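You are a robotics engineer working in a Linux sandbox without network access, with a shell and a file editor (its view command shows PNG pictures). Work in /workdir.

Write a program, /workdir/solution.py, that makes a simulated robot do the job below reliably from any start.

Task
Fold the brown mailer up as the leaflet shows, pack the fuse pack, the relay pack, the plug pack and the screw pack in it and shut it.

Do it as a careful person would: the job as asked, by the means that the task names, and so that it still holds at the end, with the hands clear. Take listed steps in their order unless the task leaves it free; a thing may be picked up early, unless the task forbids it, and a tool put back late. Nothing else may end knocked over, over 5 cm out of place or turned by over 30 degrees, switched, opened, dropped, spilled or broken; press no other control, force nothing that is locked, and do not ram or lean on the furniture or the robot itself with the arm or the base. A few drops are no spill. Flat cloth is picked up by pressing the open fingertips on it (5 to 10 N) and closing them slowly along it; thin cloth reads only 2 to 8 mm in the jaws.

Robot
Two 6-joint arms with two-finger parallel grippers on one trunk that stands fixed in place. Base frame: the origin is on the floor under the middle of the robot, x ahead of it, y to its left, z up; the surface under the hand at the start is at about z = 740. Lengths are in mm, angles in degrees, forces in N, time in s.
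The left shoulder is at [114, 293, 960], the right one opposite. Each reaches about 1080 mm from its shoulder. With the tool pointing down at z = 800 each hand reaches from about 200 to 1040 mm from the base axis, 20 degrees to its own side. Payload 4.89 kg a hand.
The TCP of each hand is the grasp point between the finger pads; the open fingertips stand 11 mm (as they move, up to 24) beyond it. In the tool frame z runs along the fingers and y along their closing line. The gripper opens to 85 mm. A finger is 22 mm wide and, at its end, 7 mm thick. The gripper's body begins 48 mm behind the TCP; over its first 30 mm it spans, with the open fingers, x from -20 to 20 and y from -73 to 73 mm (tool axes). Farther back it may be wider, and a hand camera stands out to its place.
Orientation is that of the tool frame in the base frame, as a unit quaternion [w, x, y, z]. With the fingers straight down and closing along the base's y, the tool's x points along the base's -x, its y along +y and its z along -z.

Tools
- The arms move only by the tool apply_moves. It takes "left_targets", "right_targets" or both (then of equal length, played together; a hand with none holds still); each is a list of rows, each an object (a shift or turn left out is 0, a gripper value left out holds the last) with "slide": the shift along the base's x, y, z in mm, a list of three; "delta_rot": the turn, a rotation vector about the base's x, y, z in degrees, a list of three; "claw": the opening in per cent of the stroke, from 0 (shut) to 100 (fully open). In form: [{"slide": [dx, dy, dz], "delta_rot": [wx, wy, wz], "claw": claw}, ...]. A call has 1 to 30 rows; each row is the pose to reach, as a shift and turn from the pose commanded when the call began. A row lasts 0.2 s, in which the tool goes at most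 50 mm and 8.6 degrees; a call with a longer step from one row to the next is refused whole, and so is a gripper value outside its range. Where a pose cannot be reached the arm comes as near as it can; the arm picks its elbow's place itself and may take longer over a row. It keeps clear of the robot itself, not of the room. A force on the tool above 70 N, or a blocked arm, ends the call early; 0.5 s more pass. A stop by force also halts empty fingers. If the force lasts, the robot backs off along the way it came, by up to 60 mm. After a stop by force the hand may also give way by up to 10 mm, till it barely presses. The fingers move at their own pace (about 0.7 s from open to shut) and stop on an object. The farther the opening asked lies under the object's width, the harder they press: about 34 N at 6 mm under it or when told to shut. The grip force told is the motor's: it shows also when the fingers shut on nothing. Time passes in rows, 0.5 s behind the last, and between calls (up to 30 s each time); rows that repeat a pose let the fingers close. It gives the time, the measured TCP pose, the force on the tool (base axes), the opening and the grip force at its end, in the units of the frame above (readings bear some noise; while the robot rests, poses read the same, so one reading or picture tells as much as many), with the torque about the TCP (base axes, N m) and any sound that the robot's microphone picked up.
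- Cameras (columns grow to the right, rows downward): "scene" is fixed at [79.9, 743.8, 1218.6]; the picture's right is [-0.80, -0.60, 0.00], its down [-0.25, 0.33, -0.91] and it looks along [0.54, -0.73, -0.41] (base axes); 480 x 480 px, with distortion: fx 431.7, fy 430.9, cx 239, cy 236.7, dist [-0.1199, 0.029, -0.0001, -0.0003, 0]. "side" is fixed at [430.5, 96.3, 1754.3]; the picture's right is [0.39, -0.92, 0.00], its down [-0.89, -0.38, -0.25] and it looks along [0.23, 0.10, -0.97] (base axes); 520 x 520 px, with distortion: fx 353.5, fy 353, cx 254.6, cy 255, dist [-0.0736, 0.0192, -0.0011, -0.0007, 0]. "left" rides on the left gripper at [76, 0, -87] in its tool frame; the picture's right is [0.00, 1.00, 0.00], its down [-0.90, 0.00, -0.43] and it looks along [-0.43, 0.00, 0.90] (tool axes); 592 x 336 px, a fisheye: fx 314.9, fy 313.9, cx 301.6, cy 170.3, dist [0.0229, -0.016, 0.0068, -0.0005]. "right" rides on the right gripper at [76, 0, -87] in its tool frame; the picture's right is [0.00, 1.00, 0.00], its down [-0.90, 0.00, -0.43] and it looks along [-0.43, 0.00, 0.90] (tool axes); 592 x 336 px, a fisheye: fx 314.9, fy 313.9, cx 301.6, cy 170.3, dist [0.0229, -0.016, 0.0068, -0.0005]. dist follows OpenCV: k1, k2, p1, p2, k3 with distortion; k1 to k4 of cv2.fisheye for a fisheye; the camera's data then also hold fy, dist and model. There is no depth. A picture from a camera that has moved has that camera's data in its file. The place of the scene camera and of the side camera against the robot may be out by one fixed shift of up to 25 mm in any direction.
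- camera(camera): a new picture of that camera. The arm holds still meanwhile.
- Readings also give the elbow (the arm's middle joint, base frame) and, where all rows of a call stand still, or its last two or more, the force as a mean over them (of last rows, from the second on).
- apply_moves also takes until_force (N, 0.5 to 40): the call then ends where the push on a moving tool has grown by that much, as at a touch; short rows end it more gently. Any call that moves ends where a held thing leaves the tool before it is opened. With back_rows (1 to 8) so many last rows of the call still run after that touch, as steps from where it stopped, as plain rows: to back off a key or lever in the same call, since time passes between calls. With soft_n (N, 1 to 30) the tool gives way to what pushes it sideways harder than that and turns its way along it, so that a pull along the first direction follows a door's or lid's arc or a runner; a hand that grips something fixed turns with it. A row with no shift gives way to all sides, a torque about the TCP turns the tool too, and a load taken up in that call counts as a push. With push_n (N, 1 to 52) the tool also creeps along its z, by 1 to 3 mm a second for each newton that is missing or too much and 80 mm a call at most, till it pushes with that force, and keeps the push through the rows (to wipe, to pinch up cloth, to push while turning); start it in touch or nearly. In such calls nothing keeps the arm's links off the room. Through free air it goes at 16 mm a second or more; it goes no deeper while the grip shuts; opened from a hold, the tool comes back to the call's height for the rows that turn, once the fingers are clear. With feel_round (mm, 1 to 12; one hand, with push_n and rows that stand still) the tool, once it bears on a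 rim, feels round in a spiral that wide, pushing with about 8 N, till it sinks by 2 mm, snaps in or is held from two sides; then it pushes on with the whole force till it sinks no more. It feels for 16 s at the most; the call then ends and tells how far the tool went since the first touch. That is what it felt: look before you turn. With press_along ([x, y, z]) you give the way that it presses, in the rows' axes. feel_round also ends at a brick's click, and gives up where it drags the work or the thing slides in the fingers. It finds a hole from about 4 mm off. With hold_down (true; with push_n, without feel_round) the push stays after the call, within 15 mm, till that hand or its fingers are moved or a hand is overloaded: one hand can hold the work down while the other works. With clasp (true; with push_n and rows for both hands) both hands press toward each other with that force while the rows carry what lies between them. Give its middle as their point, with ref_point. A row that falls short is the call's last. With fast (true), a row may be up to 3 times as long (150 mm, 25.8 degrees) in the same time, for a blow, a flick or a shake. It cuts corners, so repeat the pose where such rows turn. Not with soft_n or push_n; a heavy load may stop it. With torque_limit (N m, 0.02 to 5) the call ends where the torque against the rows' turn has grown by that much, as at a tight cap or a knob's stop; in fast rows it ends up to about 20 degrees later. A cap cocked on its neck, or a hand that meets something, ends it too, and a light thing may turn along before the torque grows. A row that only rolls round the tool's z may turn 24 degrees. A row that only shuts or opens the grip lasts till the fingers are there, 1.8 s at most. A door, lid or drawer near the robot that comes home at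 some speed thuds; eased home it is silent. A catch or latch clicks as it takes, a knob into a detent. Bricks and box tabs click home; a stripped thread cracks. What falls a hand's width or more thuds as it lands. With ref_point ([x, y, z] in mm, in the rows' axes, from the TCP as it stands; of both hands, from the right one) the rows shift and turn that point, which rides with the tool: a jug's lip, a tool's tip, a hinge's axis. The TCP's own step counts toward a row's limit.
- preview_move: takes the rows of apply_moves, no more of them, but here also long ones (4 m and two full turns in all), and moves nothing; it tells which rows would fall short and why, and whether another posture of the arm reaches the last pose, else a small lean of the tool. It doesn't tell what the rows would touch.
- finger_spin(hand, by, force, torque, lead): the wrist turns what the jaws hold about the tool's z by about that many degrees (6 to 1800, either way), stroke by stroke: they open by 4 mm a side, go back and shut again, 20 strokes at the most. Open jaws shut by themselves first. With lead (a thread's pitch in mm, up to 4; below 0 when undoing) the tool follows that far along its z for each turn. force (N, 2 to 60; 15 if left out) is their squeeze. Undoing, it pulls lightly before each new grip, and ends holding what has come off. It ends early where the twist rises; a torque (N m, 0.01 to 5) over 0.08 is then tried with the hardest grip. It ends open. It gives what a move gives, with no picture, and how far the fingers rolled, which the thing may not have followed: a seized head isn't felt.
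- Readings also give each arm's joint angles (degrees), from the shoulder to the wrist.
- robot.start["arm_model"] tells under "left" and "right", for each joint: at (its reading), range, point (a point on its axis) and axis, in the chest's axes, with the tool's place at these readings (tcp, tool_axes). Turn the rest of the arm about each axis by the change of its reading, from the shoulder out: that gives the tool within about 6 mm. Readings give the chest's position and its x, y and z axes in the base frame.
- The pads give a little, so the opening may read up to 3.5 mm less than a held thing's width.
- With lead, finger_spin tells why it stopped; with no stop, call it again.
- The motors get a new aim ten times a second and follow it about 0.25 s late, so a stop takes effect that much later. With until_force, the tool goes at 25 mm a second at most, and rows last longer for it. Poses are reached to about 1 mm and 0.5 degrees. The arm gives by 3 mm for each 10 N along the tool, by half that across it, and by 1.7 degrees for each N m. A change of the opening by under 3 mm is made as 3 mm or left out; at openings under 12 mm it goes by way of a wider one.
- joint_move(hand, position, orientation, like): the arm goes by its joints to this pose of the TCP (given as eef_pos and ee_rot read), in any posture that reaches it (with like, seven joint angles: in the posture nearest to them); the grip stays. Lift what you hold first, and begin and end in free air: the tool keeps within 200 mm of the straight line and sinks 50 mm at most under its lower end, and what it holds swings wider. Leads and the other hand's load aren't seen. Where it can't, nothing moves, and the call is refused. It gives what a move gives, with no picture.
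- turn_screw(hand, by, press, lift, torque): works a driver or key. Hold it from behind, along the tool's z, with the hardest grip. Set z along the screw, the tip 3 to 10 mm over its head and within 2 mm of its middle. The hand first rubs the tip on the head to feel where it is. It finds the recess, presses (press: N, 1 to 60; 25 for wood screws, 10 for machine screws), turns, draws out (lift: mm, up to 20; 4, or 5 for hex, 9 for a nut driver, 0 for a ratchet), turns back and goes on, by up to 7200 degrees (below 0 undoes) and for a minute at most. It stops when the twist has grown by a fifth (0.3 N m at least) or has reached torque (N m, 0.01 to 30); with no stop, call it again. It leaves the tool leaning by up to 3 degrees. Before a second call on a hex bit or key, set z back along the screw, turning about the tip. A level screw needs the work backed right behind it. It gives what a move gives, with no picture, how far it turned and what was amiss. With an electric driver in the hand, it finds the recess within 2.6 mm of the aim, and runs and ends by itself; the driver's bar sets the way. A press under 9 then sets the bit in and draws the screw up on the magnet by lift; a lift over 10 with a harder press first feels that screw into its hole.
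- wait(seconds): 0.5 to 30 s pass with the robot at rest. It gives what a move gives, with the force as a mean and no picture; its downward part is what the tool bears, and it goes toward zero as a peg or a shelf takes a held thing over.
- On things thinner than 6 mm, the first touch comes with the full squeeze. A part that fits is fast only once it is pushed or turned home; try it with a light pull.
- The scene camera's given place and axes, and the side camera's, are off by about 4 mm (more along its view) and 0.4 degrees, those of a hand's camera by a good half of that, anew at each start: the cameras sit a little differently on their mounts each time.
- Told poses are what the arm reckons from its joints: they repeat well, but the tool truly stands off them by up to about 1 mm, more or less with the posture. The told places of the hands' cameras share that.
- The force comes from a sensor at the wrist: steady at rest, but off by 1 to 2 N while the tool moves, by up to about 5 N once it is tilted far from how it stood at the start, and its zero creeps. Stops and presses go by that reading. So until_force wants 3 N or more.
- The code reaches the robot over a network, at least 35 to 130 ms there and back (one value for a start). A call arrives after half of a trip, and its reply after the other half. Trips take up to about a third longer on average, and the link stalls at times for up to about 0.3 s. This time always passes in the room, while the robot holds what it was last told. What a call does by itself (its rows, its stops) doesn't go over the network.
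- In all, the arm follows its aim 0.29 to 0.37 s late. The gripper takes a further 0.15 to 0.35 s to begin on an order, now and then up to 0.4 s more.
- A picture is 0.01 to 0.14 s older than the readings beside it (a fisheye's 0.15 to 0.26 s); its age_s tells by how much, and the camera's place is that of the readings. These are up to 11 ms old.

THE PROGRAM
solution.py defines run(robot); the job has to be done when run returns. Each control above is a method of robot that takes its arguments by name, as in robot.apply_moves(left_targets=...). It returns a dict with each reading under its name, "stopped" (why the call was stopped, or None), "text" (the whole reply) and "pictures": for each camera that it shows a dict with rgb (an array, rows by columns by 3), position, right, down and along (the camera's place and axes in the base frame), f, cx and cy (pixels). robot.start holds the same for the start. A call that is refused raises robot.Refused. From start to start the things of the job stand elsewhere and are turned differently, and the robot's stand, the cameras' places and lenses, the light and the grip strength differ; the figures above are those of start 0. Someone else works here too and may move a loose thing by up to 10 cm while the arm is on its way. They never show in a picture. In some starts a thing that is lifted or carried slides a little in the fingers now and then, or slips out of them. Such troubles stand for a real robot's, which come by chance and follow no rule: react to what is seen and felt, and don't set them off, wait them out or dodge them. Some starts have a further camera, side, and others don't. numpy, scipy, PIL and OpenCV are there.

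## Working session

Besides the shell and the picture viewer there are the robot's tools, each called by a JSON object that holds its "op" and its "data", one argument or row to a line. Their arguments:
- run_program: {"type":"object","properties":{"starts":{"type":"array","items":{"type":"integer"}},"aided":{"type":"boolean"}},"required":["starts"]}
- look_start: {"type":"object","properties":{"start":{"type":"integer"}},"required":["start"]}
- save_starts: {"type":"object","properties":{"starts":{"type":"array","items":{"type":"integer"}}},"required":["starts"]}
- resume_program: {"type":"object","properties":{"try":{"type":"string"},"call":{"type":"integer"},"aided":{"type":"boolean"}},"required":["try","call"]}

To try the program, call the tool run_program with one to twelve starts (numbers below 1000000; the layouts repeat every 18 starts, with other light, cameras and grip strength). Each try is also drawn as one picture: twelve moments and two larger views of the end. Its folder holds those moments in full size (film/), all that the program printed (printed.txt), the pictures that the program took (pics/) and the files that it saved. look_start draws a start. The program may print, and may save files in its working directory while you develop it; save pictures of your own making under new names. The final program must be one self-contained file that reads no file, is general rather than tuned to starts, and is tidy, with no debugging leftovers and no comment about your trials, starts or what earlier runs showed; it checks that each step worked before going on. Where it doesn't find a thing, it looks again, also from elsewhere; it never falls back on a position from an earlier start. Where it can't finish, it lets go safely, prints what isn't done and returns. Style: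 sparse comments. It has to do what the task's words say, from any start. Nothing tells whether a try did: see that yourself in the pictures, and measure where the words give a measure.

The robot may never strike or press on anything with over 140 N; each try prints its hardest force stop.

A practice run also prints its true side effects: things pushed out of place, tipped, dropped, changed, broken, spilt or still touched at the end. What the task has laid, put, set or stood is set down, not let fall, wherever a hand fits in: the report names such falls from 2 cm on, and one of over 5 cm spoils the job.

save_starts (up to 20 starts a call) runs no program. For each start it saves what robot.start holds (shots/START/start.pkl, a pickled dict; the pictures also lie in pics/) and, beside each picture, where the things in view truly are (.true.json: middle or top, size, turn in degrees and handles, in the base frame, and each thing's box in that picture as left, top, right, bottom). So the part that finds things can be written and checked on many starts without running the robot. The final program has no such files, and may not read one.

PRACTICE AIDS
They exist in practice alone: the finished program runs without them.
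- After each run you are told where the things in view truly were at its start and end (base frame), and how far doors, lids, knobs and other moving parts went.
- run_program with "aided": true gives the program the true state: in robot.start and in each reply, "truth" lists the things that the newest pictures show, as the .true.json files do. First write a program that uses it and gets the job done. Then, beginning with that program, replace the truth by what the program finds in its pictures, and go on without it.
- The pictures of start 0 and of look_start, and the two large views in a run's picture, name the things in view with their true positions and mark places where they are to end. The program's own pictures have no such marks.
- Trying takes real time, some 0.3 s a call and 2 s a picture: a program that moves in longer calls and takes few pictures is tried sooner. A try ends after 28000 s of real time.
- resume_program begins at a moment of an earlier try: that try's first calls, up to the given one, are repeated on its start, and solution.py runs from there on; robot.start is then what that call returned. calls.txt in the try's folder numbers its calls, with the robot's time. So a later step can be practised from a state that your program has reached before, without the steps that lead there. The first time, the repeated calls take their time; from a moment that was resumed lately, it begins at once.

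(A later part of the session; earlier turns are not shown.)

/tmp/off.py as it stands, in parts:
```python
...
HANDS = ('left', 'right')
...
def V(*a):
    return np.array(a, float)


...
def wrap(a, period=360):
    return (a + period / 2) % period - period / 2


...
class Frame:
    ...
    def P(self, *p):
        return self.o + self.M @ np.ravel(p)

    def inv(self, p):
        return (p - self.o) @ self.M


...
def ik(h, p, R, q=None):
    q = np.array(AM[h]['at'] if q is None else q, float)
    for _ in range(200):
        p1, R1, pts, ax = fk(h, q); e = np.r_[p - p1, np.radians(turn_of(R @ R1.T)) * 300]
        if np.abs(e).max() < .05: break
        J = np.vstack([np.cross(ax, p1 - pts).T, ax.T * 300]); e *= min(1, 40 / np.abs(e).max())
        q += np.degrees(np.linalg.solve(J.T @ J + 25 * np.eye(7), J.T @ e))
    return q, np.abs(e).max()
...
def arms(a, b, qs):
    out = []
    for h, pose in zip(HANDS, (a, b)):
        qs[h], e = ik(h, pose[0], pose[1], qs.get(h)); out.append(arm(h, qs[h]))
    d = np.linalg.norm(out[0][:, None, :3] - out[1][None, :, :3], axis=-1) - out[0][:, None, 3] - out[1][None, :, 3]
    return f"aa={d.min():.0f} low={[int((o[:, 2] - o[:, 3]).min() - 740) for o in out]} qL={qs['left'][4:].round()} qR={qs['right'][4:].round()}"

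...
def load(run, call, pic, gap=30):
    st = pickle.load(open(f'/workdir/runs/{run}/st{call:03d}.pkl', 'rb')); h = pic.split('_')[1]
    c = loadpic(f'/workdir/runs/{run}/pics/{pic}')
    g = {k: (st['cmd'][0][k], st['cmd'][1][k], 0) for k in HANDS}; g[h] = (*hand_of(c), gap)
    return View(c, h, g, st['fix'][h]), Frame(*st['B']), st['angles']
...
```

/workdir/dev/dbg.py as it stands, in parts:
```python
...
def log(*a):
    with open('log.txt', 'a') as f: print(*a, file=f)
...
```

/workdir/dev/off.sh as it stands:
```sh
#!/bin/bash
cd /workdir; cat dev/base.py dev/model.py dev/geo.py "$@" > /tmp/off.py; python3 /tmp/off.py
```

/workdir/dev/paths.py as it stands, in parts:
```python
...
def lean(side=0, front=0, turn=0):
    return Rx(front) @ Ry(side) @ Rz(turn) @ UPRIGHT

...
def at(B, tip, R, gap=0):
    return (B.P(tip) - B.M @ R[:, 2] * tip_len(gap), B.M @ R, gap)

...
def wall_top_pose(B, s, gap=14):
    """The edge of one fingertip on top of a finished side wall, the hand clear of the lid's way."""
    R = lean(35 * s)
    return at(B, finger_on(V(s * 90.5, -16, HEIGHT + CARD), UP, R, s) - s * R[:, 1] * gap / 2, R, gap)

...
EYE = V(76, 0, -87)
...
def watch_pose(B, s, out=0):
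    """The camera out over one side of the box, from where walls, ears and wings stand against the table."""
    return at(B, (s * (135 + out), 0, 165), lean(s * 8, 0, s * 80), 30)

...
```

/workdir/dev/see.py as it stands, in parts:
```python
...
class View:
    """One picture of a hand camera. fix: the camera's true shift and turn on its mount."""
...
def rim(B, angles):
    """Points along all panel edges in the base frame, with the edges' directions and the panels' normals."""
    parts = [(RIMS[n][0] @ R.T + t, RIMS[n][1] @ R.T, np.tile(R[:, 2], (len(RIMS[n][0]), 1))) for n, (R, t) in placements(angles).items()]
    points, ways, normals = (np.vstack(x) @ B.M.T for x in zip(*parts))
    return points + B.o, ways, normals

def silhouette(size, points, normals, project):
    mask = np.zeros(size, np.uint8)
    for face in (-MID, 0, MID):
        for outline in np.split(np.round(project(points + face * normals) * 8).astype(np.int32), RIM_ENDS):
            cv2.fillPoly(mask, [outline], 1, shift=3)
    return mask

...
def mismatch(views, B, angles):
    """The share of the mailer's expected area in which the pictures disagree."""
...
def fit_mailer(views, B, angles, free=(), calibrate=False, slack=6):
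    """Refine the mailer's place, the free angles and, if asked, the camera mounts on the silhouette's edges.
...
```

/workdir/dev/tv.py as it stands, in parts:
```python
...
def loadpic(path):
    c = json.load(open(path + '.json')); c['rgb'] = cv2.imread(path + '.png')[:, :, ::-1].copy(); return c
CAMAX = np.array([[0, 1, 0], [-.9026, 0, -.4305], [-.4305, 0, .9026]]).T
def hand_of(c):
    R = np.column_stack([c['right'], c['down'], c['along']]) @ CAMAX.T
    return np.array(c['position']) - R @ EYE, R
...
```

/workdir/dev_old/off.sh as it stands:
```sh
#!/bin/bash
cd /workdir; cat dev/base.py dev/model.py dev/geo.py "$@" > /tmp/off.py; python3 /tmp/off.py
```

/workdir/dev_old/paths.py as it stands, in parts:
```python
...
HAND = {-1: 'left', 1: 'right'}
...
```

```bash
cd /workdir && cat > dev/o7.py <<'E'
import os
def looks(run):
    """(step, view, prior B, prior angles, post angles, true B) for each look of a run's folding steps"""
    d = f'/workdir/runs/{run}'
    cams = [int(l.split()[0]) for l in open(d + '/calls.txt') if 'camera' in l]
    pics = [f[:-4] for f in sorted(glob.glob(d + '/pics/*.png')) if '/000_' not in f]
    sts = sorted(int(f[-7:-4]) for f in glob.glob(d + '/st*.pkl'))
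    get = lambda c: pickle.load(open(f'{d}/st{c:03d}.pkl', 'rb'))
    step = None
    for l in open(d + '/log.txt'):
        m = re.search(r'--- step (\S+)', l)
        if m: step = m.group(1)
        m = re.match(r'\[(\d+) .*fit search=False.*err \[([^\]]*)\] (\S+)', l)
        if m and step:
            c = int(m.group(1)); pic = pics[cams.index(c)]; h = pic.split('_')[-1]
            pre, post = get(max(k for k in sts if k < c)), get(c)
            cam = loadpic(pic)
            g = {k: (post['cmd'][0][k], post['cmd'][1][k], 0) for k in HANDS}; g[h] = (*hand_of(cam), 30)
            Bp = Frame(*post['B']); e = V(*m.group(2).split()) * (1, 1, 0)
            yield step, View(cam, h, g, post['fix'][h]), Frame(*pre['B']), pre['angles'], post['angles'], Frame(Bp.P(-e), Bp.yaw - float(m.group(3)))
E
cat > dev/o8.py <<'E'
import collections
res = collections.defaultdict(list)
NEW = {'0': ['back'], '1': ['back', 'bearL', 'bearR'], '2': ['front', 'fearL', 'fearR'], '3': ['fearR', 'bearR'], '5': ['fearL', 'bearL'], '7': ['outerL'], '8': ['outerL', 'topL', 'innerL'], '11': ['outerR'], '12': ['outerR', 'topR', 'innerR'], '22': ['wingR'], '25': ['wingL'], '26': ['flap'], '27': ['lid', 'flap']}
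for run in ('047_start18', '047_start24', '047_start27', '047_start29', '047_start34'):
    for step, v, B, pre, post, T in looks(run):
        new = NEW.get(step, [])
        ang = {**pre, **{n: round(post[n]) for n in new}}
        for tag, free, slack in (('bf', ['back', 'front'], 6), ('bfl', ['back', 'front', 'lid'], 6), ('bfl2', ['back', 'front', 'lid'], 2)):
            F, a, share, spread = fit_mailer([v], B, ang, free=list(dict.fromkeys(free + new)), slack=slack)
            res[int(step), tag].append((*T.inv(F.o)[:2], wrap(F.yaw - T.yaw), share, spread))
for step in sorted({k[0] for k in res}):
    print(f'{step:2}', *[f'| {tag} ' + ' '.join(f'{x:.1f}' for x in abs(np.array(res[step, tag])).max(0)[:3]) + f' sh {np.array(res[step, tag])[:, 3].min():.2f} sp {np.array(res[step, tag])[:, 4].max():.1f}' for tag in ('bf', 'bfl', 'bfl2')])
E
time dev/off.sh dev/paths.py dev/see.py dev/tv.py dev/o7.py dev/o8.py
```

```text
 0 | bf 1.1 0.6 0.2 sh 0.96 sp 0.6 | bfl 1.1 0.6 0.2 sh 0.96 sp 0.6 | bfl2 1.0 0.6 0.2 sh 0.96 sp 0.6
 1 | bf 0.9 0.4 0.4 sh 0.93 sp 0.6 | bfl 0.8 0.5 0.4 sh 0.93 sp 0.7 | bfl2 0.7 0.5 0.4 sh 0.93 sp 0.7
 2 | bf 1.2 1.3 0.6 sh 0.91 sp 0.9 | bfl 1.2 0.9 0.5 sh 0.90 sp 1.0 | bfl2 1.2 0.7 0.5 sh 0.92 sp 1.0
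 3 | bf 0.9 1.8 0.7 sh 0.89 sp 0.9 | bfl 0.8 0.9 0.5 sh 0.97 sp 1.0 | bfl2 0.8 1.0 0.5 sh 0.97 sp 1.0
 4 | bf 1.1 0.8 0.5 sh 0.91 sp 1.1 | bfl 1.1 0.8 0.5 sh 0.91 sp 1.2 | bfl2 1.0 1.0 0.5 sh 0.92 sp 1.1
 5 | bf 1.2 0.7 0.6 sh 0.93 sp 1.1 | bfl 1.0 0.6 0.6 sh 0.95 sp 1.2 | bfl2 1.1 0.8 0.6 sh 0.96 sp 1.1
 7 | bf 1.6 1.0 0.5 sh 0.97 sp 1.0 | bfl 1.5 0.8 0.4 sh 0.97 sp 1.0 | bfl2 1.4 0.7 0.4 sh 0.97 sp 1.0
 8 | bf 1.0 1.4 0.7 sh 0.93 sp 1.3 | bfl 1.0 1.3 0.5 sh 0.93 sp 1.3 | bfl2 1.0 1.0 0.4 sh 0.93 sp 1.2
10 | bf 1.0 0.8 0.6 sh 0.86 sp 1.0 | bfl 0.8 0.2 0.4 sh 0.97 sp 1.1 | bfl2 0.8 0.3 0.4 sh 0.95 sp 1.0
11 | bf 1.1 1.0 0.6 sh 0.92 sp 0.9 | bfl 0.6 0.6 0.4 sh 0.95 sp 1.0 | bfl2 0.8 0.5 0.4 sh 0.96 sp 0.9
12 | bf 1.5 0.5 0.6 sh 0.90 sp 1.2 | bfl 1.4 1.0 0.3 sh 0.93 sp 1.1 | bfl2 1.4 0.9 0.4 sh 0.93 sp 1.0
13 | bf 1.3 0.7 0.3 sh 0.89 sp 1.2 | bfl 1.3 0.5 0.1 sh 0.93 sp 1.1 | bfl2 1.2 0.4 0.2 sh 0.93 sp 1.0
19 | bf 0.9 0.7 0.4 sh 0.93 sp 0.8 | bfl 0.9 0.9 0.2 sh 0.94 sp 0.8 | bfl2 0.9 0.8 0.3 sh 0.94 sp 0.8
21 | bf 1.3 0.4 0.6 sh 0.90 sp 1.3 | bfl 1.3 0.6 0.3 sh 0.93 sp 1.3 | bfl2 1.3 0.4 0.3 sh 0.94 sp 1.1
22 | bf 1.7 0.3 0.3 sh 0.92 sp 1.5 | bfl 1.7 0.3 0.3 sh 0.92 sp 1.5 | bfl2 1.7 0.3 0.4 sh 0.92 sp 1.3
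24 | bf 1.4 1.1 0.2 sh 0.93 sp 1.2 | bfl 1.4 1.2 0.3 sh 0.91 sp 1.3 | bfl2 1.2 1.2 0.3 sh 0.90 sp 1.1
25 | bf 1.6 0.4 0.5 sh 0.91 sp 1.5 | bfl 1.6 0.4 0.4 sh 0.94 sp 1.5 | bfl2 1.6 0.9 0.3 sh 0.95 sp 1.3
26 | bf 1.8 0.7 0.4 sh 0.92 sp 1.5 | bfl 1.8 0.6 0.3 sh 0.90 sp 1.5 | bfl2 1.8 0.6 0.3 sh 0.91 sp 1.3
27 | bf 1.1 0.4 0.2 sh 0.95 sp 1.0 | bfl 1.1 0.4 0.2 sh 0.95 sp 1.0 | bfl2 1.1 0.4 0.2 sh 0.94 sp 0.9
28 | bf 0.8 0.4 0.6 sh 0.92 sp 1.0 | bfl 0.8 0.4 0.6 sh 0.92 sp 1.0 | bfl2 0.8 0.5 0.5 sh 0.92 sp 0.9
real	0m10.541s
user	0m10.209s
sys	0m0.191s
```

```bash
cd /workdir && cat > dev/o8.py <<'E'
import collections
res = collections.defaultdict(list)
NEW = {'0': ['back'], '1': ['back'], '2': ['front'], '3': ['fearR', 'bearR'], '5': ['fearL', 'bearL'], '7': ['outerL'], '11': ['outerR'], '22': ['wingR'], '25': ['wingL'], '26': ['flap'], '27': ['lid', 'flap'],
       '1f': ['front'], '2f': ['fearR', 'bearR'], '4f': ['fearL', 'bearL'], '5f': ['outerL'], '10f': ['outerR'], '21f': ['wingR'], '24f': ['wingL'], '25f': ['flap'], '26f': ['lid']}
rng = list(range(-40, 121, 10))
print(' ' * 12, *[f'{a:4}' for a in rng])
for run in ('047_start18', '047_start24', '047_start29'):
    for step, v, B, pre, post, T in looks(run):
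        for key in (step, step + 'f'):
            for n in NEW.get(key, []):
                m = np.array([mismatch([v], B, {**post, n: a}) for a in rng])
                res[key, n].append((m - mismatch([v], B, post)) * 100)
for k, m in res.items():
    print(f'{k[0]:>4} {k[1]:7}', *[f'{x:4.0f}' if abs(x) > 9.5 else f'{x:4.1f}' for x in np.min(m, 0)])
E
time dev/off.sh dev/paths.py dev/see.py dev/tv.py dev/o7.py dev/o8.py
```

```text
              -40  -30  -20  -10    0   10   20   30   40   50   60   70   80   90  100  110  120
   0 back     9.2  8.4  7.1  5.6  3.8  3.3  1.3 -0.1 -0.2 -0.0  1.2  3.9  6.9   11   14   16   16
   1 back     7.3   11   14   16   17   17   15   14   13   12   10  6.7  3.6  0.3  4.0  6.1  7.0
  1f front    5.6  3.9  2.2  1.0  0.0  0.4  0.8  0.9  1.0  2.1  3.7  5.8  8.3   11   13   13   13
   2 front    3.5  4.8  6.1  7.5  8.6  9.2  9.3  9.0  8.3  7.2  5.6  3.8  1.6 -0.7  0.7  1.9  2.7
  2f fearR   -0.1 -0.4  0.6  1.6  2.1  2.0  2.3  2.3  2.3  2.3  2.3  2.4  2.4  2.4  2.4  2.4  2.4
  2f bearR   -0.3  0.9  1.9  2.4  2.2  2.2  2.7  2.9  2.9  3.0  3.0  3.0  3.0  3.0  3.0  3.0  3.0
   3 fearR    3.5  3.3  2.8  2.2  1.2  0.3 -0.0 -0.0 -0.0 -0.0 -0.0 -0.0  0.0  0.0  0.0  0.0  0.0
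   3 bearR    3.5  3.4  3.1  2.6  1.7  0.8  0.2 -0.0 -0.0 -0.0 -0.0 -0.0  0.0  0.0  0.0  0.0  0.0
  4f fearL    0.0  1.5  2.8  3.6  3.3  3.4  3.9  3.9  3.9  3.9  3.9  3.9  3.9  3.9  3.9  3.9  3.9
  4f bearL   -0.3  0.5  1.9  3.1  3.6  3.6  3.6  4.0  4.0  4.0  4.0  4.0  4.0  4.0  4.0  4.0  4.0
   5 fearL    4.9  4.5  3.9  3.2  1.9  0.6  0.0 -0.0  0.0 -0.0  0.0  0.0  0.0  0.0  0.0  0.0  0.0
   5 bearL    4.8  4.6  4.2  3.4  2.2  0.9  0.1 -0.1 -0.1 -0.1 -0.0 -0.0  0.0  0.0  0.0  0.0  0.0
  5f outerL    11  7.1  3.9  1.6  0.0  1.1  4.4   11   19   29   40   45   44   43   43   43   43
   7 outerL    12   14   16   17   17   16   14  6.1  1.4   18   33   39   38   38   38   37   38
 10f outerR   8.1  5.3  2.9  1.0  0.0  0.7  3.1  7.5   13   20   28   32   32   32   31   31   31
  11 outerR   9.1   11   12   12   12   12   10  5.3  1.8   13   24   28   28   27   27   27   27
 21f wingR    5.9  5.6  4.4  2.5  0.0  2.3  4.5  4.9  4.9  4.9  4.9  4.9  4.9  4.9  4.9  4.9  4.9
  22 wingR    9.0  9.4  8.8  7.4  5.2  2.3 -0.1 -0.0 -0.0 -0.0  0.0  0.0  0.0  0.0  0.0  0.0  0.0
 24f wingL    8.2  7.4  5.5  2.3  0.0  3.9  7.1  7.7  7.7  7.7  7.7  7.7  7.7  7.7  7.7  7.7  7.7
  25 wingL     15   16   15   13   10  5.4  0.8 -0.1 -0.0 -0.0 -0.0 -0.0  0.0  0.0  0.0  0.0  0.0
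 25f flap     0.0  0.0  0.0  0.0  0.0  0.0  0.0  0.0  0.0  0.0  0.0  0.0  0.0  0.0  0.1  0.1  0.1
  26 flap     0.0  0.0  0.0  0.0  0.0  0.0  0.0  0.0  0.0  0.0  0.0  0.0  0.0  0.0  0.2  0.2  0.1
 26f lid      4.5  2.4  0.9  0.2  0.0  0.3  2.2  3.2  4.0  5.0   11   16   17   15   11  5.2  4.8
  27 lid      4.7  4.3  4.5  5.0  5.8  5.8  3.0  2.2  1.9  2.6  2.6  1.2  0.0  0.0  0.0  0.0  0.0
  27 flap      12   13   15   15   16   15   14   12   10  7.5  4.6  1.3  0.0  0.0  0.0  0.0  0.0
real	0m2.120s
user	0m2.210s
sys	0m0.097s
```

```bash
cd /workdir && cat > dev/o9.py <<'E'
c0 = loadpic('/workdir/runs/047_start24/pics/207_left')
def fake(B, ang, h, pose, other):
    p, R, gap = pose; ax = R @ CAMAX
    c = dict(c0, position=p + R @ EYE, right=ax[:, 0], down=ax[:, 1], along=ax[:, 2])
    v = View(c, h, {h: pose, HANDS[h == 'left']: other}, np.zeros(6))
    P, _, N = rim(B, ang); v.card = silhouette(v.size, P, N, v.project) > 0
    return v
B = Frame((615, -10, 740), -88)
box = dict(back=90, front=88, **{n + k: 90 for n in ('fear', 'bear', 'outer', 'top', 'inner') for k in 'LR'})
def top(s, gap=85): return at(B, (s * 5, 10, 310), lean(-s * 10, 0, s * 80), gap)
def low(s, gap=85): return at(B, (s * 190, -10, 45), lean(s * 38, 0, s * 80), gap)
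def low2(s, gap=85): return at(B, (s * 230, -10, 90), lean(s * 42, 0, s * 80), gap)
ims = []
for name, s, pose, ang, n, vals in (('top', 1, top, dict(box, wingR=90), 'wingR', (50, 60, 70, 80, 100, 110)), ('top', -1, top, dict(box, wingR=90, wingL=90), 'wingL', (50, 60, 70, 80, 100, 110)),
        ('top', -1, top, dict(box, wingR=90, wingL=90, flap=42), 'flap', (0, 20, 30, 50, 60, 80)),
        ('low', -1, low, dict(box, wingR=90, wingL=90, flap=90, lid=90), 'lid', (70, 80, 84, 86, 88, 94)), ('low2', -1, low2, dict(box, wingR=90, wingL=90, flap=90, lid=90), 'lid', (70, 80, 84, 86, 88, 94)),
        ('watch', -1, lambda s: watch_pose(B, s, 70), dict(box, wingR=90, wingL=90, flap=90, lid=90), 'lid', (70, 80, 84, 86, 88, 94))):
    h = HAND[s]; v = fake(B, ang, h, pose(s), wall_top_pose(B, -s))
    q, e = ik(h, *pose(s)[:2])
    print(name, n, [round(mismatch([v], B, {**ang, n: a}) * 100, 1) for a in vals], q.round(), round(e, 1), 'cam', B.inv(v.place), arms(*[(pose(s), wall_top_pose(B, -s))[::-s]][0], {}))
    im = (v.card * 150 + 50).astype(np.uint8); im[~v.seen] //= 3; ims.append(im)
cv2.imwrite('dev/a.png', cv2.resize(np.vstack([np.hstack(ims[:3]), np.hstack(ims[3:])]), None, fx=.6, fy=.6))
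E
dev/off.sh dev/paths.py dev/see.py dev/tv.py dev/o9.py
```

```text
top wingR [np.float64(3.0), np.float64(2.5), np.float64(1.7), np.float64(0.7), np.float64(0.2), np.float64(0.2)] [ 28.  31.   0.  62.  88.  99. -54.] 0.0 cam [ 61.7  -3.2 419.6] aa=227 low=[183, 457] qL=[149.  55.   9.] qR=[ 88.  99. -54.]
top wingL [np.float64(2.9), np.float64(2.4), np.float64(1.7), np.float64(0.6), np.float64(0.2), np.float64(0.2)] [ 29.  33.   0.  58.  86.  99. -49.] 0.0 cam [-61.7  -3.2 419.6] aa=227 low=[457, 183] qL=[ 86.  99. -49.] qR=[143.  55.   1.]
top flap [np.float64(19.1), np.float64(2.6), np.float64(1.6), np.float64(0.8), np.float64(1.5), np.float64(2.1)] [ 29.  33.   0.  58.  86.  99. -49.] 0.0 cam [-61.7  -3.2 419.6] aa=227 low=[457, 183] qL=[ 86.  99. -49.] qR=[143.  55.   1.]
low lid [np.float64(10.6), np.float64(3.9), np.float64(2.2), np.float64(1.4), np.float64(0.5), np.float64(0.0)] [ -5.  31.   0. 118. 146.  52. -84.] 0.0 cam [-309.4  -23.2   76.2] aa=438 low=[154, 183] qL=[146.  52. -84.] qR=[143.  55.   1.]
low2 lid [np.float64(5.8), np.float64(2.5), np.float64(1.2), np.float64(0.6), np.float64(0.2), np.float64(0.0)] [-11.  25.   0. 118. 135.  49. -92.] 0.0 cam [-351.3  -23.2  112.8] aa=488 low=[190, 183] qL=[135.  49. -92.] qR=[143.  55.   1.]
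watch lid [np.float64(0.1), np.float64(0.0), np.float64(0.0), np.float64(0.0), np.float64(0.0), np.float64(0.0)] [  6.  17.   0. 104. 122.  82. -72.] 0.0 cam [-294.5  -13.2  264.2] aa=384 low=[325, 183] qL=[122.  82. -72.] qR=[143.  55.   1.]
```

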